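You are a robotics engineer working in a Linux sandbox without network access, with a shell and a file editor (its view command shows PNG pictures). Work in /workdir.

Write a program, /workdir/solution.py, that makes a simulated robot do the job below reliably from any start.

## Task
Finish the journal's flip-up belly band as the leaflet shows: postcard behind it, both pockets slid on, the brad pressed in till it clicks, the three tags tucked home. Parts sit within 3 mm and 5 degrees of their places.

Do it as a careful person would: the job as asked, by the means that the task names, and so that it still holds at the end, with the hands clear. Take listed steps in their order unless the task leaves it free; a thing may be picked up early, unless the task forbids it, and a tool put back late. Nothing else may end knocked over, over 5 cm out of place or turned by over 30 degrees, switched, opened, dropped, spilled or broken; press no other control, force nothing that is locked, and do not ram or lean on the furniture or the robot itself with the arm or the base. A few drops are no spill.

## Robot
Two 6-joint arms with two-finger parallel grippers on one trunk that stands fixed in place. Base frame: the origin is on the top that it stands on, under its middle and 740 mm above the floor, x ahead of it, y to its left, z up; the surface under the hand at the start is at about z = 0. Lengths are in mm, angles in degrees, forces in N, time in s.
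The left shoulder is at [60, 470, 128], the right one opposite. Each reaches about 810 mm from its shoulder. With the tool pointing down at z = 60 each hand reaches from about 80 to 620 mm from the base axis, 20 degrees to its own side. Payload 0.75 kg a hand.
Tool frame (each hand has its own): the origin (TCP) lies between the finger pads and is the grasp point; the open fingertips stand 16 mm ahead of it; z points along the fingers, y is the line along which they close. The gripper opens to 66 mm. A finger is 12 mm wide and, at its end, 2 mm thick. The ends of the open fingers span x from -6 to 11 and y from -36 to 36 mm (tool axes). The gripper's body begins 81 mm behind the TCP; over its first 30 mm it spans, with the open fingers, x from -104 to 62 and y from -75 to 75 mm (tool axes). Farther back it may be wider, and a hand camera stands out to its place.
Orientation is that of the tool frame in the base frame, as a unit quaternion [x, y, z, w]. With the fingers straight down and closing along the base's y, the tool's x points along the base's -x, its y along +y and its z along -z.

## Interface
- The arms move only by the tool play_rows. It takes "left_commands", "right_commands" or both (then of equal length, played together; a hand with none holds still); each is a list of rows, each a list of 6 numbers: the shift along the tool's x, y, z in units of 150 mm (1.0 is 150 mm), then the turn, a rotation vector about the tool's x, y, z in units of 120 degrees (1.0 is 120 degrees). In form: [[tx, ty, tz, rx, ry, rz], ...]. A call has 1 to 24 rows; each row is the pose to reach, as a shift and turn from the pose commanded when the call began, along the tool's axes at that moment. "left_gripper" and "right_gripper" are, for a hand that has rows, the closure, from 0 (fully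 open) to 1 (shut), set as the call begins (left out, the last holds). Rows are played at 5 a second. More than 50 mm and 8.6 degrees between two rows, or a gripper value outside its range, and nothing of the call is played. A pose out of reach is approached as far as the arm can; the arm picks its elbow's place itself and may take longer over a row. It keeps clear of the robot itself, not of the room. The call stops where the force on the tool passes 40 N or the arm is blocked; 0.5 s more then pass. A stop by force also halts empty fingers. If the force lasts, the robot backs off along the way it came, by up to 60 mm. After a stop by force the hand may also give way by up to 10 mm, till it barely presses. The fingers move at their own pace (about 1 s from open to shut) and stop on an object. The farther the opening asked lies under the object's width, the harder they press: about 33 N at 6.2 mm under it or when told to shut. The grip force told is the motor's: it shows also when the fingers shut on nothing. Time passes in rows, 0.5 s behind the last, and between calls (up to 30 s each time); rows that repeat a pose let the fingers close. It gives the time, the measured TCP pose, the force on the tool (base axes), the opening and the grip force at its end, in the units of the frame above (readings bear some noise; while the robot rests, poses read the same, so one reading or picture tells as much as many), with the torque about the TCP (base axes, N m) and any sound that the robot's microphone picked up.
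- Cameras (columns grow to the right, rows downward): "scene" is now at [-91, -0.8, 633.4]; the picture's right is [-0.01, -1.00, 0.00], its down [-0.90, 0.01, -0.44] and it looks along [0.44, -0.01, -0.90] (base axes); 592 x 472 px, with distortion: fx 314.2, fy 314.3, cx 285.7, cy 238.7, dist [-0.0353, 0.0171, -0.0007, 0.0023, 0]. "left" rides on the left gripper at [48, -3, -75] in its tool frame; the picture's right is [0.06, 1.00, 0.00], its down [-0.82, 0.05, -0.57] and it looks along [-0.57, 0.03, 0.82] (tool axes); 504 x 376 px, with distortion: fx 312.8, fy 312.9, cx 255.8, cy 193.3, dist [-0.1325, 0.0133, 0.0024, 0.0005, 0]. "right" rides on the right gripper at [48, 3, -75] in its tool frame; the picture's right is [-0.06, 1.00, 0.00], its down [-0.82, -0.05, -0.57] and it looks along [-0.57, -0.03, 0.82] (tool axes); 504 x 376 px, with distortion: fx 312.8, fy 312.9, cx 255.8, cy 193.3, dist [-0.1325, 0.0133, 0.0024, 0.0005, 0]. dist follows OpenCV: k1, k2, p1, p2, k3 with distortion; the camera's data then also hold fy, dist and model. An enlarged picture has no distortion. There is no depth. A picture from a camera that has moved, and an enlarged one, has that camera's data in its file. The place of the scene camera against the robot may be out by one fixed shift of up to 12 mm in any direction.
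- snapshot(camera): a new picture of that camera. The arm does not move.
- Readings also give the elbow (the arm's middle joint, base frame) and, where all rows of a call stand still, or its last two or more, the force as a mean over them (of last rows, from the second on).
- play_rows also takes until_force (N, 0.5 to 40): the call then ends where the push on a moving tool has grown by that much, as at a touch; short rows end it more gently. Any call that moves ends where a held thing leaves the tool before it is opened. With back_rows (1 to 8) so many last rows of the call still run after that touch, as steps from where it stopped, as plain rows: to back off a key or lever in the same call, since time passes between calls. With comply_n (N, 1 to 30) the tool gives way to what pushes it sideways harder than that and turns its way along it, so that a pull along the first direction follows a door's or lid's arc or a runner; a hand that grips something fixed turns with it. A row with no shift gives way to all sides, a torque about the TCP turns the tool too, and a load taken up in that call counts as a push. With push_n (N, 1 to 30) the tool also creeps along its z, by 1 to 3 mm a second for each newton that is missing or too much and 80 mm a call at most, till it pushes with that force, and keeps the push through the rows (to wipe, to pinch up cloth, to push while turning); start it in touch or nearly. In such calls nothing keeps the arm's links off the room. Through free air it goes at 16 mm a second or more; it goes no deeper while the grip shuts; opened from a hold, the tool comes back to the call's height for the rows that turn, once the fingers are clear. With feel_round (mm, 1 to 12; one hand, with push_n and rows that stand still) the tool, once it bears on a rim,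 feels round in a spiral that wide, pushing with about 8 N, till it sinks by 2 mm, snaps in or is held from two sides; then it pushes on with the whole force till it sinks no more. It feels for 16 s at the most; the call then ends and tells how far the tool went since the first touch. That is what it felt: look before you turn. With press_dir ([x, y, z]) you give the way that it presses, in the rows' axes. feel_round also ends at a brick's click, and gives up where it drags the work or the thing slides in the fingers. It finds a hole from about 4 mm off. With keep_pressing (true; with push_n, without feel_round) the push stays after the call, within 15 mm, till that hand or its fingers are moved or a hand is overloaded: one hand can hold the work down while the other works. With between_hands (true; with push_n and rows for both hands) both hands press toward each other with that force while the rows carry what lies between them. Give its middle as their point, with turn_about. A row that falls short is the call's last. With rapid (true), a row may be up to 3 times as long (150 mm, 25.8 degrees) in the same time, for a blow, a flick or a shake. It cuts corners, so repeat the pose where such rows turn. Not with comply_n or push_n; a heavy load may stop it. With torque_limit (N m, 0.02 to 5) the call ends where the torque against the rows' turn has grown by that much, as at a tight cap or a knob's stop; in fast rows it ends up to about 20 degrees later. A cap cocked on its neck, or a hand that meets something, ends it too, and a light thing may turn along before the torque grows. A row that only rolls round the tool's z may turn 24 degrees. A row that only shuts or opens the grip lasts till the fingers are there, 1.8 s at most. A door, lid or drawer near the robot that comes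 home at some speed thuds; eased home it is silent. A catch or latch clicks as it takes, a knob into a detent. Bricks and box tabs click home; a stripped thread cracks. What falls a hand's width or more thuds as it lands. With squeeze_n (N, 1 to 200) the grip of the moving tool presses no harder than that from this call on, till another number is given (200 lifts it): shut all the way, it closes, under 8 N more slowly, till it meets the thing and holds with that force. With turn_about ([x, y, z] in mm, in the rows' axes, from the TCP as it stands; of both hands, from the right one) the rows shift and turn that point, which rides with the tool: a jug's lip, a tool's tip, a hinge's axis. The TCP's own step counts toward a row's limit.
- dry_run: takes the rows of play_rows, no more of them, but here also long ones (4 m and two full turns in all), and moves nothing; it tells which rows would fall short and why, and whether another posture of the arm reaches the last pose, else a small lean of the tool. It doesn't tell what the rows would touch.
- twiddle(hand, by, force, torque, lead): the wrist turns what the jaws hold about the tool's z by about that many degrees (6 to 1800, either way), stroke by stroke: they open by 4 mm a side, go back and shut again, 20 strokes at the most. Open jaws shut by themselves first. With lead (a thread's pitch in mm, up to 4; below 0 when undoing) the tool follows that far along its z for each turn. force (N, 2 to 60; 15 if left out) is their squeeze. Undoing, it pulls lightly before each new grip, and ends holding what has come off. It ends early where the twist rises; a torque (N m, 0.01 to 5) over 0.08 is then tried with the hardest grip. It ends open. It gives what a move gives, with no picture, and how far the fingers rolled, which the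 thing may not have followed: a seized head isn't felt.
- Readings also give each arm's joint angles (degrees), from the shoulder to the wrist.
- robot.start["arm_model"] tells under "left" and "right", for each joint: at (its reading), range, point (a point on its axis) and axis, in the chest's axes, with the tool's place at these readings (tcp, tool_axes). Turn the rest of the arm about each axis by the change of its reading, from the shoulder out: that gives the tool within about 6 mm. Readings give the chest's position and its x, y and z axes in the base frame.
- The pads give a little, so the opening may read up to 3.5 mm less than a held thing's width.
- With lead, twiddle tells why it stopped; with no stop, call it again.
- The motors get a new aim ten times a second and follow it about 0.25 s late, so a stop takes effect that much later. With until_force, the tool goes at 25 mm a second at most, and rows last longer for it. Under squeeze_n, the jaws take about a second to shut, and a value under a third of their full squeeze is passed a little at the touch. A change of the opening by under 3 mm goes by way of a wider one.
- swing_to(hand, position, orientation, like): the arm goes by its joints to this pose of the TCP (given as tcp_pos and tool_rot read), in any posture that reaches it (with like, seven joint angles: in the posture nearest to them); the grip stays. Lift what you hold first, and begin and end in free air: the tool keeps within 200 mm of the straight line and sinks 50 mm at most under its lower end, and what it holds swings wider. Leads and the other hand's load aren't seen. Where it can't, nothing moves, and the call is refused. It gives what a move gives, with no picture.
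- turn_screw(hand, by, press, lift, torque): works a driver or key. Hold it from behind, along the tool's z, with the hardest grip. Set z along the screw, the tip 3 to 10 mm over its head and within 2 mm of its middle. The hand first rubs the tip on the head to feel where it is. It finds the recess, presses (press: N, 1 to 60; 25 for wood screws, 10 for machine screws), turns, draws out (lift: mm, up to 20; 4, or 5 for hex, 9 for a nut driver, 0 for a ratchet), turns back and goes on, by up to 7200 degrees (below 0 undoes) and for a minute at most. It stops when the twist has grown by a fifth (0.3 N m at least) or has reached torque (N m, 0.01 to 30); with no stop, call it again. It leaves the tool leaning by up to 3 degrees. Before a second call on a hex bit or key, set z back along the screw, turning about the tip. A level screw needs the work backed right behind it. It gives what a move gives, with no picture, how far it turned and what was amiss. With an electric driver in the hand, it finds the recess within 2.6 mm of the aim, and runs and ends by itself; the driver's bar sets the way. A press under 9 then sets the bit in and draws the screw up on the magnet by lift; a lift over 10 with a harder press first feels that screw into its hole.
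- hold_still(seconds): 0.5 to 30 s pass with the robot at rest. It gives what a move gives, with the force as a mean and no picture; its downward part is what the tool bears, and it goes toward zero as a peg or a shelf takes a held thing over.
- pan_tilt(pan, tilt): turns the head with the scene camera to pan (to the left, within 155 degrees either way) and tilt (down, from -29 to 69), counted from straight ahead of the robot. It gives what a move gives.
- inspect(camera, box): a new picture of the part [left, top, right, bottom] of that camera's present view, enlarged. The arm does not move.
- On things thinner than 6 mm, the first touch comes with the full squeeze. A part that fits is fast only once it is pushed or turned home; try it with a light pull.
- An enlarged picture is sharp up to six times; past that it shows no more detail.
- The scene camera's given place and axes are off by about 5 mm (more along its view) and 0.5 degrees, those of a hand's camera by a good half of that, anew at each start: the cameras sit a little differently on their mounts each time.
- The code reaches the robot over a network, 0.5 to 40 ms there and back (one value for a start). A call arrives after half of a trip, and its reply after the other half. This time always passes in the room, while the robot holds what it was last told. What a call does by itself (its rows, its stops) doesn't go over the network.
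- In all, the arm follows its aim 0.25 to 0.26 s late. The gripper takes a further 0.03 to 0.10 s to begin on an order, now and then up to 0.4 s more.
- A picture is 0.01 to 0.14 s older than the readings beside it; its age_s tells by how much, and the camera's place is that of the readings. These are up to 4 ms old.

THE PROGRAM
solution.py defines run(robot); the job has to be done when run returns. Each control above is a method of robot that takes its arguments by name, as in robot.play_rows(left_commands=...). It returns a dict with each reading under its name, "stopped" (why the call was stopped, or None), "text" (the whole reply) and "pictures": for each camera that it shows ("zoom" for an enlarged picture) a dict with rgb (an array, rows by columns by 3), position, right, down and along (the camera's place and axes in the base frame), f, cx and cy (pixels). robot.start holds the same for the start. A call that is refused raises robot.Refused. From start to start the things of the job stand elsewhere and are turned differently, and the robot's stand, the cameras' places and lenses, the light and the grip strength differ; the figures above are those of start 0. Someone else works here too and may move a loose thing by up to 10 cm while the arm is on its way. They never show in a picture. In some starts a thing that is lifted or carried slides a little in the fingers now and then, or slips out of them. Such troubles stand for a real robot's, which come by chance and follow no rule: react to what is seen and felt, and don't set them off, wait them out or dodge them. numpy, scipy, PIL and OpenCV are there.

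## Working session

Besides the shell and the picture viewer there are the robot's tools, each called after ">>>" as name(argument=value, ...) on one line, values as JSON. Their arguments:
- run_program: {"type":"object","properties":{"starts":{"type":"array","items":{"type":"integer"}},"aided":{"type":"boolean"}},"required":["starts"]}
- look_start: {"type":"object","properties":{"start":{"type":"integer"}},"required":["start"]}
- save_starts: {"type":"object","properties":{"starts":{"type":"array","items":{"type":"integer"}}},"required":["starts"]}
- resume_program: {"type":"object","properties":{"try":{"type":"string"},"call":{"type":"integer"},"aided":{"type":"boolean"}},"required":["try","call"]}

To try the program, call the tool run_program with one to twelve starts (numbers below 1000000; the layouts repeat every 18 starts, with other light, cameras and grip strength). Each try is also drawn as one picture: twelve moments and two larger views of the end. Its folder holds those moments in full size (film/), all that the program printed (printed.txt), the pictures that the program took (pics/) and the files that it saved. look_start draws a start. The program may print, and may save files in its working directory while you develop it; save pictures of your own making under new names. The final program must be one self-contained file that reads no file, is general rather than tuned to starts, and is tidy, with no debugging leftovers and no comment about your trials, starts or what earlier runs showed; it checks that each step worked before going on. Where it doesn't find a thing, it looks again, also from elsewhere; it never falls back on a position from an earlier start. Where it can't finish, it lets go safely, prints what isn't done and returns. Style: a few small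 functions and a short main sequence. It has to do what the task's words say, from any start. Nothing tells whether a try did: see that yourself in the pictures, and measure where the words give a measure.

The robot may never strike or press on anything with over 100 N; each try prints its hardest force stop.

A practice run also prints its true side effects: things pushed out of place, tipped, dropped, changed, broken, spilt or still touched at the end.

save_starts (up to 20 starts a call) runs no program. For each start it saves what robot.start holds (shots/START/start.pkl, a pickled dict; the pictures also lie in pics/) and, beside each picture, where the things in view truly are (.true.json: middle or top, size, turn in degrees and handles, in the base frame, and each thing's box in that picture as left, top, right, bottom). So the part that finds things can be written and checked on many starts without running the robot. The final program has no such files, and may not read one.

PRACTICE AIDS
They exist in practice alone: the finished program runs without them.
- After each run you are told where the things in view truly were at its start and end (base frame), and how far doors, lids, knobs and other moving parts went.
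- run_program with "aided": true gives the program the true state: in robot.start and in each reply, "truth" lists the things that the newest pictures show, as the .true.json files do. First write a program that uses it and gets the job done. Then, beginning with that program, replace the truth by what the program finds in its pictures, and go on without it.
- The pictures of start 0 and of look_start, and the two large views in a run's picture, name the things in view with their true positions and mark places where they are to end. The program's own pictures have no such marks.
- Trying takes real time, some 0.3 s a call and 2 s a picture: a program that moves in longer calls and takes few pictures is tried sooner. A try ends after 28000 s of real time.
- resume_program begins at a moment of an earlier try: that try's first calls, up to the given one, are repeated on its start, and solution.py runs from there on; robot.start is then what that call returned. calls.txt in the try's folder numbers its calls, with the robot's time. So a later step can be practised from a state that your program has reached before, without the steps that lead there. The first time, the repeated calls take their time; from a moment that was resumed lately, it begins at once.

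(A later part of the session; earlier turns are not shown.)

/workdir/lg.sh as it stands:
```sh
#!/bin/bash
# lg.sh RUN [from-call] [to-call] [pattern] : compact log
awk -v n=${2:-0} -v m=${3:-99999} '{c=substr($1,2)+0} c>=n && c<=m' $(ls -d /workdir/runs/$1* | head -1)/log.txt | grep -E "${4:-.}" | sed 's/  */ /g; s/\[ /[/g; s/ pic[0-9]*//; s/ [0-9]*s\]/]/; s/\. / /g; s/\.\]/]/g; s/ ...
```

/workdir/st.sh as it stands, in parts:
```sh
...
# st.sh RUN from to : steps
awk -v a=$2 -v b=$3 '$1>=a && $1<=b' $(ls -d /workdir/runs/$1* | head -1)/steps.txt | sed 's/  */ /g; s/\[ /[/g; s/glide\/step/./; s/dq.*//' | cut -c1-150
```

>>> run_program(starts=[8,12,110,111,112,114,115,118,119,121,122,123], aided=true)

```text
start 8: the program ran to its end; ended at 1033 s after 759 calls; force stops 0; side effects: none; picture: runs/050_start8/film.png
truly, at the start (base frame, mm): open journal middle [247.0, 94.0, 14.0], turned -61.0 degrees; fern postcard middle [181.0, -182.0, 20.0], turned -88.0 degrees; rose pocket middle [341.0, -146.0, 20.0], turned -88.0 degrees; blue pocket middle [261.0, -149.0, 20.0], turned -88.0 degrees; kraft button tag middle [359.0, -251.0, 20.0], turned -88.0 degrees; striped button tag middle [301.0, -253.0, 20.0], turned -88.0 degrees; dotted button tag middle [243.0, -255.0, 20.0], turned -88.0 degrees; brass brad middle [173.0, -282.0, 20.0], turned -88.0 degrees; belly band middle [378.0, 98.0, 132.0], turned to 97.0 degrees (shut 0.0, open 150.0); ephemera board middle [264.0, -209.0, 10.0], turned -88.0 degrees; belly band leaflet middle [525.0, 260.0, 133.0], turned -90.0 degrees
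truly, at the end (base frame, mm): open journal middle [249.0, 104.0, 14.0], turned -61.0 degrees; fern postcard middle [282.0, 53.0, 27.0], turned -61.0 degrees; rose pocket middle [321.0, 76.0, 29.0], turned -61.0 degrees; blue pocket middle [241.0, 32.0, 29.0], turned -61.0 degrees; kraft button tag middle [360.0, -250.0, 20.0], turned -88.0 degrees; striped button tag middle [302.0, -252.0, 20.0], turned -88.0 degrees; dotted button tag middle [244.0, -255.0, 20.0], turned -88.0 degrees; brass brad middle [196.0, 6.0, 30.0], turned -10.0 degrees; pink toddler t-shirt middle [288.0, 555.0, 23.0]; ephemera board middle [264.0, -209.0, 10.0], turned -88.0 degrees; belly band leaflet middle [525.0, 260.0, 133.0], turned -90.0 degrees; belly band middle [277.0, 51.0, 28.0], turned to -0.0 degrees (shut 0.0, open 150.0)
truly, parts that move: belly band turns from 0 (shut) to 150 (open) degrees: 97 at the start, -0 to 97.1 on the way, -0 at the end
the brad has not clicked in
the brad is not to be seen
the brad is not to be seen
the brad has not clicked in
the brad is not to be seen
the brad has not clicked in
Not done: brad, kraft tag, striped tag, dotted tag
END fern 0.6,-0.9,0,0; rose -0.6,-0.6,0,0; blue -0.9,-1.9,0,0; brass 0.0,0.1,1,0; kraft -; striped -; dotted - calls 758

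start 12: the program ran to its end; ended at 696 s after 683 calls; force stops 0; side effects: none; picture: runs/050_start12/film.png
truly, at the start (base frame, mm): open journal middle [284.0, 76.0, 14.0], turned -93.0 degrees; fern postcard middle [231.0, -145.0, 20.0], turned -94.0 degrees; rose pocket middle [395.0, -127.0, 20.0], turned -94.0 degrees; blue pocket middle [315.0, -122.0, 20.0], turned -94.0 degrees; kraft button tag middle [401.0, -233.0, 20.0], turned -94.0 degrees; striped button tag middle [344.0, -229.0, 20.0], turned -94.0 degrees; dotted button tag middle [286.0, -225.0, 20.0], turned -94.0 degrees; brass brad middle [213.0, -244.0, 20.0], turned -94.0 degrees; belly band middle [397.0, 10.0, 132.0], turned to 97.0 degrees (shut 0.0, open 150.0); ephemera board middle [311.0, -181.0, 10.0], turned -94.0 degrees; belly band leaflet middle [537.0, 211.0, 133.0], turned -85.0 degrees
truly, at the end (base frame, mm): open journal middle [287.0, 82.0, 14.0], turned -93.0 degrees; fern postcard middle [288.0, 22.0, 27.0], turned -93.0 degrees; rose pocket middle [333.0, 19.0, 29.0], turned -92.0 degrees; blue pocket middle [245.0, 25.0, 29.0], turned -93.0 degrees; kraft button tag middle [332.0, 5.0, 35.0], turned -92.0 degrees; striped button tag middle [244.0, 12.0, 35.0], turned -93.0 degrees; dotted button tag middle [235.0, -115.0, 20.0], turned -139.0 degrees; brass brad middle [190.0, 28.0, 29.0], turned -95.0 degrees; belly band middle [283.0, 22.0, 28.0], turned to -0.0 degrees (shut 0.0, open 150.0); ephemera board middle [312.0, -181.0, 10.0], turned -94.0 degrees; belly band leaflet middle [537.0, 211.0, 133.0], turned -85.0 degrees
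truly, parts that move: belly band turns from 0 (shut) to 150 (open) degrees: 97 at the start, -0 to 97 on the way, -0 at the end
the left hand has met something
the left hand has met something
the left hand has met something
the right arm was stopped (out of reach)
the left arm refused a move: row 1 steps farther than a row can; nothi
the left arm refused a move: row 1 steps farther than a row can; nothi
Not done: dotted tag
END fern -0.1,-0.9,0,0; rose 0.5,-0.8,0,1; blue -0.9,1.0,0,0; brass -1.0,-0.0,0,0; kraft 0.5,-1.0,0,1; striped -1.8,0.7,0,0; dotted - calls 676

start 110: the program ran to its end; ended at 813 s after 749 calls; force stops 0; side effects: none; picture: runs/050_start110/film.png
truly, at the start (base frame, mm): open journal middle [214.0, 77.0, 14.0], turned -106.0 degrees; fern postcard middle [168.0, -175.0, 20.0], turned -90.0 degrees; rose pocket middle [330.0, -145.0, 20.0], turned -90.0 degrees; blue pocket middle [250.0, -145.0, 20.0], turned -90.0 degrees; kraft button tag middle [344.0, -250.0, 20.0], turned -90.0 degrees; striped button tag middle [286.0, -250.0, 20.0], turned -90.0 degrees; dotted button tag middle [228.0, -250.0, 20.0], turned -90.0 degrees; brass brad middle [157.0, -275.0, 20.0], turned -90.0 degrees; belly band middle [309.0, -14.0, 132.0], turned to 97.0 degrees (shut 0.0, open 150.0); ephemera board middle [250.0, -205.0, 10.0], turned -90.0 degrees; belly band leaflet middle [522.0, 237.0, 133.0], turned -88.0 degrees
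truly, at the end (base frame, mm): open journal middle [257.0, 62.0, 14.0], turned -106.0 degrees; fern postcard middle [246.0, 3.0, 27.0], turned -106.0 degrees; rose pocket middle [289.0, -11.0, 29.0], turned -106.0 degrees; blue pocket middle [201.0, 15.0, 29.0], turned -107.0 degrees; kraft button tag middle [284.0, -25.0, 35.0], turned -106.0 degrees; striped button tag middle [198.0, 2.0, 35.0], turned -107.0 degrees; dotted button tag middle [224.0, 161.0, 27.0], turned -108.0 degrees; brass brad middle [150.0, 30.0, 29.0], turned -106.0 degrees; pink toddler t-shirt middle [288.0, 555.0, 23.0]; ephemera board middle [250.0, -206.0, 10.0], turned -90.0 degrees; belly band leaflet middle [522.0, 237.0, 133.0], turned -88.0 degrees
truly, parts that move: belly band turns from 0 (shut) to 150 (open) degrees: 97 at the start, -0 to 98.9 on the way, -0 at the end
the right arm was stopped (stopped in row 13 (right hand): the held th
The belly band is finished.
END fern -0.3,0.7,0,0; rose 1.4,0.9,0,0; blue 0.6,-0.9,0,-1; brass 0.3,-0.0,0,0; kraft 2.2,-0.1,0,0; striped -0.1,-0.2,0,-1; dotted -0.8,1.0,0,-2 calls 748

start 111: the program ran to its end; ended at 803 s after 772 calls; force stops 0; side effects: none; picture: runs/050_start111/film.png
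truly, at the start (base frame, mm): open journal middle [274.0, 80.0, 14.0], turned -85.0 degrees; fern postcard middle [219.0, -150.0, 20.0], turned -90.0 degrees; rose pocket middle [381.0, -120.0, 20.0], turned -90.0 degrees; blue pocket middle [301.0, -120.0, 20.0], turned -90.0 degrees; kraft button tag middle [395.0, -225.0, 20.0], turned -90.0 degrees; striped button tag middle [337.0, -225.0, 20.0], turned -90.0 degrees; dotted button tag middle [279.0, -225.0, 20.0], turned -90.0 degrees; brass brad middle [232.0, -266.0, 19.0], turned -118.0 degrees; belly band middle [395.0, 30.0, 132.0], turned to 97.0 degrees (shut 0.0, open 150.0); ephemera board middle [301.0, -180.0, 10.0], turned -90.0 degrees; belly band leaflet middle [554.0, 190.0, 133.0], turned -90.0 degrees
truly, at the end (base frame, mm): open journal middle [276.0, 84.0, 14.0], turned -85.0 degrees; fern postcard middle [286.0, 26.0, 27.0], turned -85.0 degrees; rose pocket middle [330.0, 29.0, 29.0], turned -84.0 degrees; blue pocket middle [241.0, 20.0, 29.0], turned -85.0 degrees; kraft button tag middle [332.0, 14.0, 35.0], turned -84.0 degrees; striped button tag middle [242.0, 7.0, 35.0], turned -85.0 degrees; dotted button tag middle [208.0, 165.0, 27.0], turned -87.0 degrees; brass brad middle [187.0, 16.0, 29.0], turned -113.0 degrees; pink toddler t-shirt middle [338.0, 555.0, 23.0]; ephemera board middle [301.0, -180.0, 10.0], turned -90.0 degrees; folded toddler t-shirt middle [70.0, 760.0, 36.0], turned -89.0 degrees
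truly, parts that move: belly band turns from 0 (shut) to 150 (open) degrees: 97 at the start, -0 to 97 on the way, -0 at the end
the left hand has met something
the left hand has met something
the left hand has met something
The belly band is finished.
END fern -1.3,-0.1,0,0; rose -0.5,-1.0,0,1; blue 0.7,-0.4,0,0; brass -0.0,-0.6,0,0; kraft 0.6,-0.3,0,1; striped -0.3,-0.6,0,0; dotted -1.3,-0.7,0,-2 calls 771

start 112: the program ran to its end; ended at 720 s after 665 calls; force stops 2, the hardest at 48 N; side effects: none; picture: runs/050_start112/film.png
truly, at the start (base frame, mm): open journal middle [248.0, 86.0, 14.0], turned -93.0 degrees; fern postcard middle [175.0, -188.0, 20.0], turned -85.0 degrees; rose pocket middle [334.0, -145.0, 20.0], turned -85.0 degrees; blue pocket middle [254.0, -152.0, 20.0], turned -85.0 degrees; kraft button tag middle [357.0, -248.0, 20.0], turned -85.0 degrees; striped button tag middle [299.0, -253.0, 20.0], turned -85.0 degrees; dotted button tag middle [241.0, -258.0, 20.0], turned -85.0 degrees; brass brad middle [173.0, -289.0, 20.0], turned -85.0 degrees; belly band middle [361.0, 20.0, 132.0], turned to 97.0 degrees (shut 0.0, open 150.0); belly band leaflet middle [501.0, 211.0, 133.0], turned -93.0 degrees; ephemera board middle [259.0, -211.0, 10.0], turned -85.0 degrees
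truly, at the end (base frame, mm): open journal middle [252.0, 93.0, 14.0], turned -94.0 degrees; fern postcard middle [252.0, 33.0, 27.0], turned -94.0 degrees; rose pocket middle [297.0, 30.0, 29.0], turned -94.0 degrees; kraft button tag middle [296.0, 16.0, 35.0], turned -94.0 degrees; dotted button tag middle [165.0, -166.0, 20.0], turned -130.0 degrees; brass brad middle [154.0, 39.0, 29.0], turned -89.0 degrees; ephemera board middle [259.0, -211.0, 10.0], turned -85.0 degrees; belly band middle [247.0, 33.0, 28.0], turned to -0.0 degrees (shut 0.0, open 150.0)
truly, parts that move: belly band turns from 0 (shut) to 150 (open) degrees: 97 at the start, -0 to 97.1 on the way, -0 at the end
the left hand has met something
the right arm was stopped (stopped in row 14 (right hand): the force o
the right arm was stopped (out of reach)
the right arm was stopped (out of reach)
the right arm was stopped (stopped in row 5 (right hand): the force on
the left hand cannot reach [ 179. -149.  200.]
Not done: dotted tag
END fern -0.1,-0.8,0,0; rose -0.3,-0.7,0,0; blue unseen; brass 0.7,0.0,0,0; kraft -0.3,-0.7,0,0; striped -0.0,0.1,0,0; dotted - calls 658

start 114: the program ran to its end; ended at 653 s after 656 calls; force stops 1, the hardest at 40 N; side effects: none; picture: runs/050_start114/film.png
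truly, at the start (base frame, mm): open journal middle [245.0, 72.0, 14.0], turned -99.0 degrees; fern postcard middle [168.0, -175.0, 20.0], turned -90.0 degrees; rose pocket middle [330.0, -145.0, 20.0], turned -90.0 degrees; blue pocket middle [250.0, -145.0, 20.0], turned -90.0 degrees; kraft button tag middle [344.0, -250.0, 20.0], turned -90.0 degrees; striped button tag middle [286.0, -250.0, 20.0], turned -90.0 degrees; dotted button tag middle [228.0, -250.0, 20.0], turned -90.0 degrees; brass brad middle [157.0, -275.0, 20.0], turned -90.0 degrees; belly band middle [350.0, -6.0, 132.0], turned to 97.0 degrees (shut 0.0, open 150.0); ephemera board middle [250.0, -205.0, 10.0], turned -90.0 degrees; belly band leaflet middle [498.0, 220.0, 133.0], turned -91.0 degrees
truly, at the end (base frame, mm): open journal middle [246.0, 72.0, 14.0], turned -99.0 degrees; rose pocket middle [284.0, 6.0, 29.0], turned -99.0 degrees; blue pocket middle [197.0, 20.0, 29.0], turned -100.0 degrees; kraft button tag middle [283.0, -8.0, 35.0], turned -99.0 degrees; striped button tag middle [193.0, 7.0, 35.0], turned -100.0 degrees; dotted button tag middle [159.0, -154.0, 20.0], turned -135.0 degrees; brass brad middle [143.0, 28.0, 29.0], turned -99.0 degrees; ephemera board middle [250.0, -205.0, 10.0], turned -90.0 degrees; belly band middle [235.0, 13.0, 28.0], turned to -0.0 degrees (shut 0.0, open 150.0); belly band leaflet middle [498.0, 220.0, 133.0], turned -91.0 degrees
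truly, parts that move: belly band turns from 0 (shut) to 150 (open) degrees: 97 at the start, -0 to 97 on the way, -0 at the end
the left hand has met something
the right arm was stopped (stopped in row 14 (right hand): the force o
the right arm was stopped (out of reach)
the right arm was stopped (out of reach)
the right arm was stopped (out of reach)
the right arm was stopped (out of reach)
Not done: dotted tag
END fern unseen; rose -0.8,-2.1,0,0; blue -1.0,-0.3,0,-1; brass -0.4,-0.8,0,0; kraft -0.8,-0.9,0,0; striped -1.5,-2.2,0,-1; dotted - calls 649

start 115: the program ran to its end; ended at 1132 s after 739 calls; force stops 0; side effects: none; picture: runs/050_start115/film.png
truly, at the start (base frame, mm): open journal middle [223.0, 71.0, 14.0], turned -95.0 degrees; fern postcard middle [168.0, -175.0, 20.0], turned -90.0 degrees; rose pocket middle [330.0, -145.0, 20.0], turned -90.0 degrees; blue pocket middle [250.0, -145.0, 20.0], turned -90.0 degrees; kraft button tag middle [344.0, -250.0, 20.0], turned -90.0 degrees; striped button tag middle [286.0, -250.0, 20.0], turned -90.0 degrees; dotted button tag middle [228.0, -250.0, 20.0], turned -90.0 degrees; brass brad middle [142.0, -238.0, 19.0], turned 175.0 degrees; belly band middle [335.0, 1.0, 132.0], turned to 97.0 degrees (shut 0.0, open 150.0); ephemera board middle [250.0, -205.0, 10.0], turned -90.0 degrees; belly band leaflet middle [504.0, 215.0, 133.0], turned -90.0 degrees
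truly, at the end (base frame, mm): open journal middle [250.0, 68.0, 14.0], turned -96.0 degrees; fern postcard middle [248.0, 8.0, 27.0], turned -96.0 degrees; rose pocket middle [294.0, 3.0, 29.0], turned -96.0 degrees; blue pocket middle [204.0, 13.0, 29.0], turned -96.0 degrees; kraft button tag middle [344.0, -246.0, 20.0], turned -91.0 degrees; striped button tag middle [286.0, -246.0, 20.0], turned -91.0 degrees; dotted button tag middle [228.0, -245.0, 20.0], turned -91.0 degrees; brass brad middle [115.0, 47.0, 8.0], turned 81.0 degrees; pink toddler t-shirt middle [288.0, 555.0, 23.0]; ephemera board middle [250.0, -200.0, 10.0], turned -91.0 degrees; belly band leaflet middle [504.0, 215.0, 133.0], turned -90.0 degrees
truly, parts that move: belly band turns from 0 (shut) to 150 (open) degrees: 97 at the start, -0 to 98.7 on the way, -0 at the end
the brad has not clicked in
the brad is not to be seen
the brad is not to be seen
the brad is not to be seen
the brad is not to be seen
the brad is not to be seen
Not done: brad, kraft tag, striped tag, dotted tag
END fern -0.1,-0.7,0,0; rose 0.0,0.6,0,0; blue -0.5,0.0,0,0; brass -; kraft -; striped -; dotted - calls 738

start 118: the program ran to its end; ended at 294 s after 295 calls; force stops 0; side effects: none; picture: runs/050_start118/film.png
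truly, at the start (base frame, mm): open journal middle [217.0, 77.0, 14.0], turned -98.0 degrees; fern postcard middle [168.0, -175.0, 20.0], turned -90.0 degrees; rose pocket middle [330.0, -145.0, 20.0], turned -90.0 degrees; blue pocket middle [250.0, -145.0, 20.0], turned -90.0 degrees; kraft button tag middle [344.0, -250.0, 20.0], turned -90.0 degrees; striped button tag middle [286.0, -250.0, 20.0], turned -90.0 degrees; dotted button tag middle [228.0, -250.0, 20.0], turned -90.0 degrees; brass brad middle [182.0, -258.0, 19.0], turned 65.0 degrees; pink toddler t-shirt middle [288.0, 555.0, 23.0]; belly band leaflet middle [501.0, 240.0, 133.0], turned -82.0 degrees; ephemera board middle [250.0, -205.0, 10.0], turned -90.0 degrees
truly, at the end (base frame, mm): open journal middle [329.0, 94.0, 14.0], turned -87.0 degrees; fern postcard middle [335.0, 32.0, 27.0], turned -87.0 degrees; rose pocket middle [283.0, 32.0, 29.0], turned -88.0 degrees; blue pocket middle [250.0, -145.0, 20.0], turned -90.0 degrees; striped button tag middle [286.0, -250.0, 20.0], turned -90.0 degrees; dotted button tag middle [228.0, -250.0, 20.0], turned -90.0 degrees; brass brad middle [182.0, -258.0, 19.0], turned 65.0 degrees; belly band middle [331.0, 34.0, 28.0], turned to -0.0 degrees (shut 0.0, open 150.0); ephemera board middle [250.0, -205.0, 10.0], turned -90.0 degrees; pink toddler t-shirt middle [288.0, 555.0, 23.0]; belly band leaflet middle [532.0, 253.0, 133.0], turned -84.0 degrees
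truly, parts that move: belly band turns from 0 (shut) to 150 (open) degrees: 97 at the start, -0 to 98.6 on the way, -0 at the end
the right hand has met something
the right hand cannot reach [326.  32.  27.]
the right hand cannot reach [288.  29.  75.]
the right hand cannot reach [288.  29.  75.]
the right hand cannot reach [288.  29.  75.]
the right hand cannot reach [288.  29.  75.]
Not done: rose pocket, blue pocket, brad, kraft tag, striped tag, dotted tag
END fern 2.2,-2.3,0,0 BAD; rose -; blue -; brass -; kraft -; striped -; dotted - calls 294

start 119: the simulator could not run this start; take another

start 121: the program ran to its end; ended at 815 s after 752 calls; force stops 0; side effects: none; picture: runs/050_start121/film.png
truly, at the start (base frame, mm): open journal middle [221.0, 95.0, 14.0], turned -82.0 degrees; fern postcard middle [169.0, -157.0, 20.0], turned -95.0 degrees; rose pocket middle [333.0, -140.0, 20.0], turned -95.0 degrees; blue pocket middle [253.0, -133.0, 20.0], turned -95.0 degrees; kraft button tag middle [338.0, -246.0, 20.0], turned -95.0 degrees; striped button tag middle [281.0, -241.0, 20.0], turned -95.0 degrees; dotted button tag middle [223.0, -236.0, 20.0], turned -95.0 degrees; brass brad middle [150.0, -255.0, 20.0], turned -95.0 degrees; belly band middle [345.0, 50.0, 132.0], turned to 97.0 degrees (shut 0.0, open 150.0); belly band leaflet middle [514.0, 176.0, 133.0], turned -94.0 degrees; ephemera board middle [248.0, -193.0, 10.0], turned -95.0 degrees
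truly, at the end (base frame, mm): open journal middle [235.0, 98.0, 14.0], turned -82.0 degrees; fern postcard middle [250.0, 40.0, 27.0], turned -81.0 degrees; rose pocket middle [294.0, 47.0, 29.0], turned -82.0 degrees; blue pocket middle [205.0, 33.0, 29.0], turned -82.0 degrees; kraft button tag middle [296.0, 32.0, 35.0], turned -82.0 degrees; striped button tag middle [207.0, 20.0, 35.0], turned -81.0 degrees; dotted button tag middle [164.0, 175.0, 27.0], turned -82.0 degrees; brass brad middle [151.0, 25.0, 29.0], turned -87.0 degrees; pink toddler t-shirt middle [288.0, 556.0, 23.0]; ephemera board middle [248.0, -193.0, 10.0], turned -95.0 degrees; belly band leaflet middle [514.0, 176.0, 133.0], turned -94.0 degrees; belly band middle [243.0, 39.0, 28.0], turned to -0.0 degrees (shut 0.0, open 150.0)
truly, parts that move: belly band turns from 0 (shut) to 150 (open) degrees: 97 at the start, -0 to 97.6 on the way, -0 at the end
the journal is out of reach
The belly band is finished.
END fern -0.5,1.8,0,1; rose -1.3,1.3,0,0; blue 0.2,1.2,0,0; brass 0.6,0.7,0,0; kraft -0.2,1.2,0,0; striped -0.7,1.4,0,1; dotted -0.8,0.4,0,0 calls 751

start 122: the program ran to its end; ended at 813 s after 761 calls; force stops 0; side effects: none; picture: runs/050_start122/film.png
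truly, at the start (base frame, mm): open journal middle [219.0, 95.0, 14.0], turned -102.0 degrees; fern postcard middle [182.0, -162.0, 20.0], turned -90.0 degrees; rose pocket middle [344.0, -132.0, 20.0], turned -90.0 degrees; blue pocket middle [264.0, -132.0, 20.0], turned -90.0 degrees; kraft button tag middle [358.0, -237.0, 20.0], turned -90.0 degrees; striped button tag middle [300.0, -237.0, 20.0], turned -90.0 degrees; dotted button tag middle [242.0, -237.0, 20.0], turned -90.0 degrees; brass brad middle [163.0, -238.0, 19.0], turned -17.0 degrees; belly band middle [320.0, 12.0, 132.0], turned to 97.0 degrees (shut 0.0, open 150.0); ephemera board middle [264.0, -192.0, 10.0], turned -90.0 degrees; belly band leaflet middle [503.0, 237.0, 133.0], turned -92.0 degrees
truly, at the end (base frame, mm): open journal middle [243.0, 86.0, 14.0], turned -102.0 degrees; fern postcard middle [235.0, 27.0, 27.0], turned -102.0 degrees; rose pocket middle [280.0, 17.0, 29.0], turned -101.0 degrees; blue pocket middle [192.0, 36.0, 29.0], turned -102.0 degrees; kraft button tag middle [276.0, 3.0, 35.0], turned -101.0 degrees; striped button tag middle [189.0, 22.0, 35.0], turned -102.0 degrees; dotted button tag middle [202.0, 183.0, 27.0], turned -104.0 degrees; brass brad middle [139.0, 47.0, 29.0], turned -26.0 degrees; pink toddler t-shirt middle [288.0, 555.0, 23.0]; ephemera board middle [263.0, -190.0, 10.0], turned -90.0 degrees; belly band leaflet middle [503.0, 237.0, 133.0], turned -92.0 degrees; belly band middle [230.0, 28.0, 28.0], turned to -0.0 degrees (shut 0.0, open 150.0)
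truly, parts that move: belly band turns from 0 (shut) to 150 (open) degrees: 97 at the start, -0 to 98.5 on the way, -0 at the end
the right arm was stopped (stopped in row 13 (right hand): the held th
the right arm was stopped (stopped in row 8 (right hand): the held thi
the right arm was stopped (stopped in row 10 (right hand): the held th
The belly band is finished.
END fern -0.6,-0.6,0,0; rose -0.2,0.5,0,1; blue -0.5,0.5,0,0; brass -0.2,0.4,0,0; kraft 0.3,-0.5,0,1; striped -0.2,0.5,0,0; dotted -1.1,-0.3,0,-2 calls 760

start 123: the program ran to its end; ended at 666 s after 656 calls; force stops 0; side effects: none; picture: runs/050_start123/film.png
truly, at the start (base frame, mm): open journal middle [277.0, 91.0, 14.0], turned -78.0 degrees; fern postcard middle [240.0, -165.0, 20.0], turned -94.0 degrees; rose pocket middle [404.0, -147.0, 20.0], turned -94.0 degrees; blue pocket middle [324.0, -141.0, 20.0], turned -94.0 degrees; kraft button tag middle [410.0, -252.0, 20.0], turned -94.0 degrees; striped button tag middle [353.0, -248.0, 20.0], turned -94.0 degrees; dotted button tag middle [295.0, -244.0, 20.0], turned -94.0 degrees; brass brad middle [222.0, -264.0, 20.0], turned -94.0 degrees; belly band middle [403.0, 57.0, 132.0], turned to 97.0 degrees (shut 0.0, open 150.0); ephemera board middle [320.0, -201.0, 10.0], turned -94.0 degrees; belly band leaflet middle [559.0, 196.0, 133.0], turned -96.0 degrees
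truly, at the end (base frame, mm): open journal middle [277.0, 91.0, 14.0], turned -78.0 degrees; fern postcard middle [294.0, 32.0, 27.0], turned -78.0 degrees; rose pocket middle [338.0, 42.0, 29.0], turned -77.0 degrees; blue pocket middle [250.0, 23.0, 29.0], turned -78.0 degrees; kraft button tag middle [340.0, 27.0, 35.0], turned -76.0 degrees; striped button tag middle [252.0, 10.0, 35.0], turned -77.0 degrees; dotted button tag middle [200.0, 162.0, 27.0], turned -80.0 degrees; brass brad middle [197.0, 12.0, 29.0], turned -81.0 degrees; pink toddler t-shirt middle [338.0, 556.0, 23.0]; ephemera board middle [319.0, -202.0, 10.0], turned -94.0 degrees; belly band middle [288.0, 32.0, 28.0], turned to -0.0 degrees (shut 0.0, open 150.0); belly band leaflet middle [559.0, 196.0, 133.0], turned -96.0 degrees
truly, parts that move: belly band turns from 0 (shut) to 150 (open) degrees: 97 at the start, -0 to 97.1 on the way, -0 at the end
The belly band is finished.
END fern 1.2,-0.6,0,0; rose 0.6,-0.5,0,1; blue 0.9,-0.5,0,0; brass 0.6,-0.7,0,0; kraft 1.7,-1.7,0,2; striped 0.0,-1.3,0,1; dotted -0.2,-0.6,0,-2 calls 655
```

```bash
cd /workdir; for s in 114 112 12 111; do n=$(grep -m1 "left hand has met" runs/050_start$s/log.txt | sed 's/\[\([0-9]*\) .*/\1/'); echo "== $s"; awk -v a=$((n-7)) -v b=$((n+1)) '$1>=a && $1<=b' runs/050_start$s/steps.txt | sed 's/  */ /g; s/\[ /[/g; s/glide\/step/./' | cut -c1-175; done; ./lg.sh 050_start114 600 700 'PRINT|WHERE|NOTE'
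```

```text
== 114
542 l hop/move at [170.6 -115.6 82.3 -44.9 -20.5 0.2] w 66.1 g 0 F [-0.5 8.3 -1.6]
543 l hop/move at [170.3 -115.5 77.5 -45.2 -20.5 0.1] w 66.1 g 0 F [-0.2 -1.5 2.6]
545 l take/move at [179.1 -123.9 45.3 -45.1 -20.4 0. ] w 66.1 g 0 F [-1.1 7.5 -0.4]
547 l take/grip at [179. -126.1 45.8 -45.2 -20.3 -0. ] w 28.1 g 0 F [-0.8 7.1 0. ]
548 l . at [179.6 -125.5 44.7 -45.2 -20.3 0.1] w 28.1 g 0 F [0.7 -2.7 1.1] err [0.4 0.8 3. ] dq [0.04 -0.32 0.05 -0.25 0.3 0.01] bias [-0. 0.01 -0.01 -0.15 0.24 0.05]
549 l . at [179.8 -126.3 44.6 -45.3 -20.5 0.1] w 28.1 g 0 F [0.2 1.3 1.1] err [0.4 0.3 6.9] dq [0.13 -0.62 -0.04 -0.48 0.43 0.02] bias [-0.02 0.1 -0.03 -0.06 0.15 0.05]
550 l clear_hands/grip at [179.9 -126.2 44.3 -45. -20.5 -0. ] w 66.2 g 0 F [-0.4 1.4 0.7]
== 112
533 l hop/move at [166.6 -133.3 81.4 -40.1 -30.8 0.1] w 66.1 g 0 F [0.1 6.8 -1.6]
534 l hop/move at [166.2 -133.2 74. -40.2 -30.5 0.1] w 66.1 g 0 F [0.4 -1. 1.3]
536 l take/move at [177. -146.2 46.4 -40.4 -30.3 -0.1] w 66.1 g 0 F [0.1 4.9 0.9]
538 l take/grip at [177.1 -147.2 46.5 -40.2 -30.4 -0.4] w 28.0 g 0 F [0.4 2.4 0.5]
539 l . at [177.8 -147.6 47.4 -40.4 -30.6 -0.3] w 28.0 g 0 F [-0.1 3.1 0.9] err [0.2 -0. 4.7] dq [0.09 -0.43 0.04 -0.34 0.18 -0.08] bias [-0. 0. -0. 0.18 0.14 -0.11]
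540 l . at [178.6 -148.1 46.2 -39.8 -30.7 -0.6] w 28.0 g 0 F [-1.1 4.9 0.7] err [0.3 -0.1 7.2] dq [0.12 -0.63 -0.01 -0.48 0.35 0.45] bias [-0.04 0.1 -0.02 0.27 0.07 -0.08]
541 l clear_hands/grip at [179.2 -149.2 45.8 -39.9 -30.6 -0.7] w 66.0 g 0 F [-0.2 5.9 0.5]
== 12
526 l hop/move at [239.5 -86.6 80.9 -48.5 -20.7 -0.1] w 66.0 g 0 F [-1.7 7. -1. ]
527 l hop/move at [239.5 -87.2 75.8 -48.6 -20.5 -0.3] w 66.0 g 0 F [-0.2 -0.5 1.8]
529 l take/move at [247.9 -95.4 44.8 -49. -20.1 0.7] w 66.0 g 0 F [-1.9 7.1 0.9]
531 l take/grip at [248.7 -96.6 44.9 -48.9 -20.3 0.6] w 28.0 g 0 F [-1.5 6.7 0. ]
532 l . at [250.3 -98.3 45.1 -48.8 -20.8 0.3] w 28.0 g 0 F [0.3 -1.9 1.7] err [1.5 -0.9 5.1] dq [-0.05 -0.47 0.04 -0.26 -0.21 0.26] bias [0. 0.01 -0. -0.05 0.05 0.14]
533 l . at [250.2 -98.8 44.4 -49.1 -20.8 0.1] w 28.0 g 0 F [-0.8 1.5 2.1] err [1.4 -0.7 9.3] dq [-0.07 -0.96 0.13 -0.15 -0.05 -0.08] bias [0.02 0.1 -0.02 0.04 0.14 0.05]
534 l clear_hands/grip at [250. -98.1 41.1 -49.2 -20.3 0.2] w 66.1 g 0 F [0.3 1.3 1.1]
== 111
524 l hop/move at [217.2 -97.2 81.6 -45.4 -20.3 0.2] w 65.9 g 0 F [-1.4 6.6 -1.3]
525 l hop/move at [217.7 -98.1 77.2 -45.6 -20.4 0.4] w 65.9 g 0 F [0.6 -1.2 1.6]
527 l take/move at [224.1 -107. 46. -45.6 -20.1 0.4] w 65.9 g 0 F [-1.6 5.7 -1. ]
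529 l take/grip at [224.6 -108.3 46.1 -45.6 -20.3 0.2] w 28.0 g 0 F [-0.1 0.5 1.3]
530 l . at [224.5 -107.5 43.7 -45.6 -20.2 0.2] w 28.0 g 0 F [0.8 -3.5 0.3] err [-0.4 1.1 1.4] dq [0.05 -0.35 0.37 -0.09 -0. 0.08] bias [-0. 0. -0. 0.08 0.13 -0.04]
531 l . at [226.1 -109.2 45.5 -45.4 -20.6 -0. ] w 28.0 g 0 F [-1.9 5.6 -0.1] err [0.8 -0.4 7. ] dq [0. -0.6 -0.15 -0.18 0.3 0.16] bias [-0.02 0.1 -0.09 0.12 0.13 -0.07]
532 l clear_hands/grip at [226.7 -110.1 45.6 -45.5 -20.7 0. ] w 65.9 g 0 F [-0.8 7.3 -0.7]
[611] NOTE {'stops so far': '1, the hardest at 40 N'}
[611] PRINT the right arm was stopped (out of reach)
[611] WHERE Trouble finish/place_part/bring_over/survey/hop/move/_pl/play
[630] NOTE {'stops so far': '1, the hardest at 40 N'}
[630] PRINT the right arm was stopped (out of reach)
[630] WHERE Trouble finish/place_part/bring_over/survey/hop/move/_pl/play
[649] NOTE {'stops so far': '1, the hardest at 40 N'}
[649] PRINT the right arm was stopped (out of reach)
[649] WHERE Trouble finish/place_part/bring_over/survey/hop/move/_pl/play
[649] PRINT Not done: dotted tag
[649] PRINT END fern unseen; rose -0.8,-2.1,0,0; blue -1.0,-0.3,0,-1; brass -0.4,-0.8,0,0; kraft -0.8,-0.9,0,0; striped -1.5,-2.2,
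```

```bash
cd /workdir; ls; wc -l src/*.py; cat src/a_geo.py src/b_vis.py
```

```text
__pycache__
build.sh
dev
lg.sh
multi.sh
pics
resume.sh
runs
shots
solution.py
src
src_bak1
src_bak2
src_bak3
src_bak4
st.sh
start0
surv
   72 src/a_geo.py
  199 src/b_vis.py
  111 src/c_shapes.py
  168 src/d_arm.py
  411 src/e_task.py
  322 src/f_steps.py
    4 src/x1.py
    2 src/x2.py
    4 src/x3.py
  146 src/z_debug.py
 1439 total
import collections
import contextlib
import copy
import itertools
import re

import cv2
import numpy as np
from numpy.linalg import inv, norm
from scipy.optimize import least_squares
from scipy.spatial.transform import Rotation


class Trouble(Exception):
    """A step has not worked; the message says how."""


# ---------------------------------------------------------------- poses (4 x 4, mm)

def pose(p=(0, 0, 0), R=np.eye(3)):
    T = np.eye(4)
    T[:3, :3], T[:3, 3] = R, p
    return T


def rot(vector):
    return Rotation.from_rotvec(vector).as_matrix()


def at(x=0, y=0, z=0, yaw=0, pitch=0, roll=0):
    return pose((x, y, z), Rotation.from_euler('ZYX', [yaw, pitch, roll], degrees=True).as_matrix())


def apply(T, points):
    return np.asarray(points) @ T[:3, :3].T + T[:3, 3]


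def twist(A, B):
    """The shift and the turn (rad), in the outer axes, that take pose A to pose B."""
    return np.r_[B[:3, 3] - A[:3, 3], Rotation.from_matrix(B[:3, :3] @ A[:3, :3].T).as_rotvec()]


def distance(A, B, radius=0):
    """How far apart two poses are, a turn counting by its arc at this radius."""
    return norm(twist(A, B) * np.repeat([1, radius], 3))


def moved(T, by):
    return pose(T[:3, 3] + by[:3], rot(by[3:]) @ T[:3, :3])


def raised(T, by):
    return at(z=by) @ T


def spun(T, heading):
    """A pose spun about its own z axis till its y axis lies square to a heading (degrees)."""
    x = np.cross(at(yaw=heading)[:3, 1], T[:3, 2])
    return pose(T[:3, 3], np.c_[x / norm(x), np.cross(T[:3, 2], x / norm(x)), T[:3, 2]])


def yaw_of(T):
    return np.degrees(np.arctan2(T[1, 0], T[0, 0]))


def tilt_of(T):
    return np.degrees(np.arccos(np.clip(T[2, 2], -1, 1)))


def spread(xy, z, tilt, yaw):
    """Covariance of a pose from its standard deviations in mm and degrees."""
    return np.diag(np.r_[xy, xy, z, np.radians([tilt, tilt, yaw])] ** 2)


# ---------------------------------------------------------------- seeing

class Camera:
    """One of the robot's cameras."""

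    def __init__(self, robot, name):
        self.robot, self.name, self.lens = robot, name, robot.start['pictures'][name]

    def picture(self, place, points, margin):
        """An enlarged picture of these points and a margin (mm) round them, the camera being at place."""
        d = apply(inv(place), np.atleast_2d(points))
        d[:, 2] = np.maximum(d[:, 2], 30)
        rays = np.clip(d[:, :2] / d[:, 2:], -1, 1)
        pixels = self.lens['f'] * rays * (1 + self.lens['dist'][0] * (rays ** 2).sum(1, keepdims=True))
        size = np.array(self.lens['rgb'].shape[1::-1])
        pad = self.lens['f'] * margin / np.median(d[:, 2])
        low, high = (np.clip(p + [self.lens['cx'], self.lens['cy']], 0, size)
                     for p in (pixels.min(0) - pad, pixels.max(0) + pad))
        half = size / 2 * np.clip(((high - low) / size).max(), 1 / 6, 1)
        middle = np.clip((low + high) / 2, half, size - half)
        reply = self.robot.inspect(camera=self.name, box=np.r_[middle - half, middle + half].tolist())
        return Picture(reply['pictures']['zoom'], place)


def camera_place(data):
    return pose(data['position'], Rotation.from_matrix(np.c_[data['right'], data['down'], data['along']]).as_matrix())


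class Picture:
    """An undistorted picture, kept as log colours so that light and colour cast cancel at edges."""

    def __init__(self, data, camera):
        self.log = np.log(cv2.GaussianBlur(data['rgb'].astype(np.float32), (0, 0), 0.6) + 12)
        self.f, self.centre, self.camera = data['f'], np.array([data['cx'], data['cy']]), camera

    def pixels(self, points):
        d = apply(inv(self.camera), points)
        return self.centre + self.f * d[..., :2] / np.maximum(d[..., 2:], 1)

    def sample(self, pixels):
        flat = pixels.reshape(len(pixels), -1, 2).astype(np.float32)
        colours = cv2.remap(self.log, flat, None, cv2.INTER_LINEAR, borderValue=(np.nan,) * 3)
        return colours.reshape(*pixels.shape[:-1], 3)

    def plan(self, T, cell, n):
        """The xy plane of a pose as seen square on, in n by n cells of so many mm."""
        x, y = np.meshgrid(*[(np.arange(3 * n) - 3 * n // 2) * cell / 3] * 2)
        fine = self.sample(self.pixels(apply(T, np.dstack([x, y, 0 * x]))))
        return cv2.resize(fine, (n, n), interpolation=cv2.INTER_AREA)

    def without(self, *bodies):
        """The same picture with the convex hulls of these sets of points blanked."""
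        other = copy.copy(self)
        other.log = self.log.copy()
        for points in bodies:
            hull = cv2.convexHull(np.int32(np.clip(self.pixels(points), -9999, 9999)))
            cv2.fillConvexPoly(other.log, hull, (np.nan,) * 3)
            cv2.polylines(other.log, [hull], True, (np.nan,) * 3, 4)
        return other


def silhouette(shape, T, eye):
    """The ends of a shape's edge pieces as seen from eye: the lower edge where a side face shows."""
    a, b, up = apply(T, shape[:, :3]), apply(T, shape[:, 3:6]), T[:3, 2]
    facing = (np.cross(b - a, up) * (eye - a)).sum(1) > 0
    drop = np.outer((facing == (up @ (eye - T[:3, 3]) > 0)) * shape[:, 6], up)
    return a - drop, b - drop


def search(picture, shape, T, reach, turn):
    """Slide and turn a shape in its plane, by up to reach (mm) and turn (degrees); best pose and score."""
    size = norm(shape[:, :2], axis=1).max()
    cell, top, eye = max(size / 20, reach / 200), T[2, 3] + np.median(shape[:, 2]), picture.camera[:3, 3]
    shifts, margin = int(reach / cell) + 1, int((size + 20) / cell)
    plan, slopes = picture.plan(at(*T[:2, 3], top), cell, 2 * (shifts + margin) + 1), {}
    for key in set(map(tuple, shape[:, 7:])):
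        gy, gx = np.nan_to_num(np.gradient(cv2.GaussianBlur(plan @ np.float32(key), (3, 3), 0.5)))
        slopes[key] = np.array([gx, gy]) / (np.hypot(gx, gy) + 0.04)
    best, pieces = (-1, T), shape[::len(shape) // 70 + 1]
    for yaw in np.arange(-turn, turn + 1, 4):
        U = moved(T, np.r_[0, 0, 0, 0, 0, np.radians(yaw)])
        a, b = (eye + (p - eye) * (top - eye[2]) / (p[:, 2:] - eye[2]) for p in silhouette(pieces, U, eye))
        cells = np.clip(np.round(((a + b) / 2 - T[:3, 3]) / cell), -margin, margin).astype(int) + margin
        along = np.float32((b - a) / norm(b - a, axis=1, keepdims=True))
        score = 0
        for (i, j, _), (dx, dy, _), key in zip(cells, along, pieces[:, 7:]):
            gx, gy = slopes[tuple(key)][:, j:j + 2 * shifts + 1, i:i + 2 * shifts + 1]
            score = score + dx * gy - dy * gx
        j, i = np.unravel_index(score.argmax(), score.shape)
        if score[j, i] / len(pieces) > best[0]:
            best = score[j, i] / len(pieces), at((i - shifts) * cell, (j - shifts) * cell) @ U
    return best[::-1]


def spot(picture, key, T, reach):
    """Slide a pose in its plane, by up to reach (mm), onto the small patch that stands out most in a colour key."""
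    cells = int(reach / 1.5) + 5
    strength = picture.plan(T, 1.5, 2 * cells + 1) @ np.float32(key)
    glint, small, large = (cv2.getStructuringElement(cv2.MORPH_ELLIPSE, (n, n)) for n in (5, 7, 15))
    patches = cv2.morphologyEx(np.nan_to_num(strength, nan=-9), cv2.MORPH_CLOSE, glint)
    patches = cv2.blur(cv2.erode(patches, small), (3, 3))
    patches -= cv2.morphologyEx(np.nan_to_num(strength, nan=9), cv2.MORPH_OPEN, large)
    j, i = np.unravel_index(patches.argmax(), patches.shape)
    return T @ at((i - cells) * 1.5, (j - cells) * 1.5)


def meeting(pictures, points):
    """Where the lines of sight to a point in each picture meet, and the nearest point to that on each line."""
    rays = np.array(points) - [picture.camera[:3, 3] for picture in pictures]
    across = np.array([np.eye(3) - 0.98 * np.outer(ray, ray) / (ray @ ray) for ray in rays])
    middle = np.linalg.solve(across.sum(0), np.einsum('nij,nj->i', across, points))
    return middle, [middle + A @ (point - middle) for A, point in zip(across, points)]


def find_edges(picture, shape, T, reach):
    """For each edge piece in view: its middle, the plane through the camera in which the picture
    shows its edge (normal and offset), how clear that edge is, and the size of a pixel there."""
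    eye, axes = picture.camera[:3, 3], picture.camera[:3, :3]
    shape = shape(apply(inv(T), eye)) if callable(shape) else shape
    a, b = silhouette(shape, T, eye)
    pa, pb = picture.pixels(a), picture.pixels(b)
    shown = np.isfinite(picture.sample(np.stack([pa, pb], axis=1))).all((1, 2))
    if not shown.any():
        return np.zeros((0, 9))
    middle, pa, pb, key = (a + b)[shown] / 2, pa[shown], pb[shown], shape[shown, 7:]
    out = (pb - pa)[:, ::-1] * [-1, 1] / norm(pb - pa, axis=1, keepdims=True)
    out *= np.sign(T[:3, 2] @ (eye - T[:3, 3]))
    pixel = (middle - eye) @ axes[:, 2] / picture.f
    radius = np.clip(reach / pixel, 1.5, 60)
    k = np.arange(-radius.max() - 2, radius.max() + 2, 0.5)
    strip = pa[:, None] + np.linspace(0, 1, 7)[:, None] * (pb - pa)[:, None]
    profile = np.median(picture.sample(strip[:, :, None] + k[:, None] * out[:, None, None]), axis=1)
    step, k = np.nan_to_num(profile[:, :-4] - profile[:, 4:]), k[2:-2]
    strength = np.maximum((step * key[:, None]).sum(2), 0)
    near = np.maximum(1 - 0.6 * (k / radius[:, None]) ** 2, 0) * (abs(k) <= radius[:, None])
    peaks = (strength[:, 1:-1] >= np.maximum(strength[:, :-2], strength[:, 2:])) * (strength * near)[:, 1:-1]
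    i = peaks.argmax(1) + 1
    left, peak, right = (strength[np.arange(len(i)), i + d] for d in (-1, 0, 1))
    offset = k[i] + 0.25 * np.clip((right - left) / (2 * peak - left - right + 1e-6), -1, 1)
    found = (pa + pb) / 2 + offset[:, None] * out - picture.centre
    normal = np.c_[out, -(found * out).sum(1) / picture.f] @ axes.T
    return np.c_[middle, normal, normal @ eye, np.clip(peaks.max(1) / 0.06, 0, 1) ** 2, pixel]


def fit(pictures, shape, T, doubt, reach):
    """Fit a shape's pose to the edges in pictures, from pose T with covariance doubt.
    Returns the pose and its support: the share of the edges in view that bear it out."""
    start, firmness = T, inv(doubt)
    for r in np.geomspace(reach, min(reach, 0.5), 5):
        edges = np.vstack([find_edges(p, shape, T, r) for p in pictures])
        if len(edges) < 6:
            return start, 0
        points, normal, offset, clear, pixel = apply(inv(T), edges[:, :3]), edges[:, 3:6], *edges[:, 6:].T
        noise = np.hypot(0.08, 0.4 * pixel)
        for slack in np.geomspace(0.7, 0.25, 5) * r:
            arms = points @ T[:3, :3].T
            miss = offset - ((arms + T[:3, 3]) * normal).sum(1)
            J = np.c_[normal, np.cross(arms, normal)]
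            width = np.hypot(slack, 2 * noise)
            weight = clear / (1 + (miss / width) ** 2) ** 2 / (0.5 * width) ** 2
            information = firmness + J.T @ (weight[:, None] * J)
            T = moved(T, np.linalg.solve(information, J.T @ (weight * miss) + firmness @ twist(T, start)))
    return T, np.mean(clear * (abs(miss) < width))


def refit(picture, shape, T, doubt, reach, enough=0.7):
    """Fit a shape's pose, and again with more freedom while its support is poor."""
    best = T, 0
    for loose in (1, 2.5, 5):
        found, support = fit([picture], shape, T, doubt * loose ** 2, reach * loose ** 0.8)
        if loose > 1:
            found, support = fit([picture], shape, found, doubt * loose, 2)
        if support > best[1] + 0.1:
            best = found, support
        if best[1] > enough:
            break
    return best


# How a flat part may lie, on its stand, the page, another part or the table: height, tilt and way of the tilt.
LIES = [(z, 0, 0) for z in (15, 22, 30, 0)] + [(z, tilt, way) for z, tilt, step in (
    (9, 10, 90), (19, 10, 90), (29, 10, 90), (14, 28, 45), (28, 28, 90)) for way in range(0, 360, step)]


def locate(picture, shape, T):
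    """Fit a flat part that shows about where T does, however it lies."""
    eye, best = picture.camera[:3, 3], (T, 0)
    for z, tilt, way in LIES:
        middle = eye + (T[:3, 3] - eye) * (z - eye[2]) / (T[2, 3] - eye[2])
        guess, _ = search(picture, shape, at(*middle, yaw_of(T) + way, tilt) @ at(yaw=-way), 16, 16)
        guess, _ = fit([picture], shape, guess, spread(4, 0.5 + tilt / 8, 0.3 + tilt / 4, 3), 4)
        found, support = fit([picture], shape, guess, spread(2, 1, 1 + tilt / 8, 2), 2)
        if support > best[1] + 0.04:
            best = found, support
        if best[1] > 0.78:
            break
    return best
```

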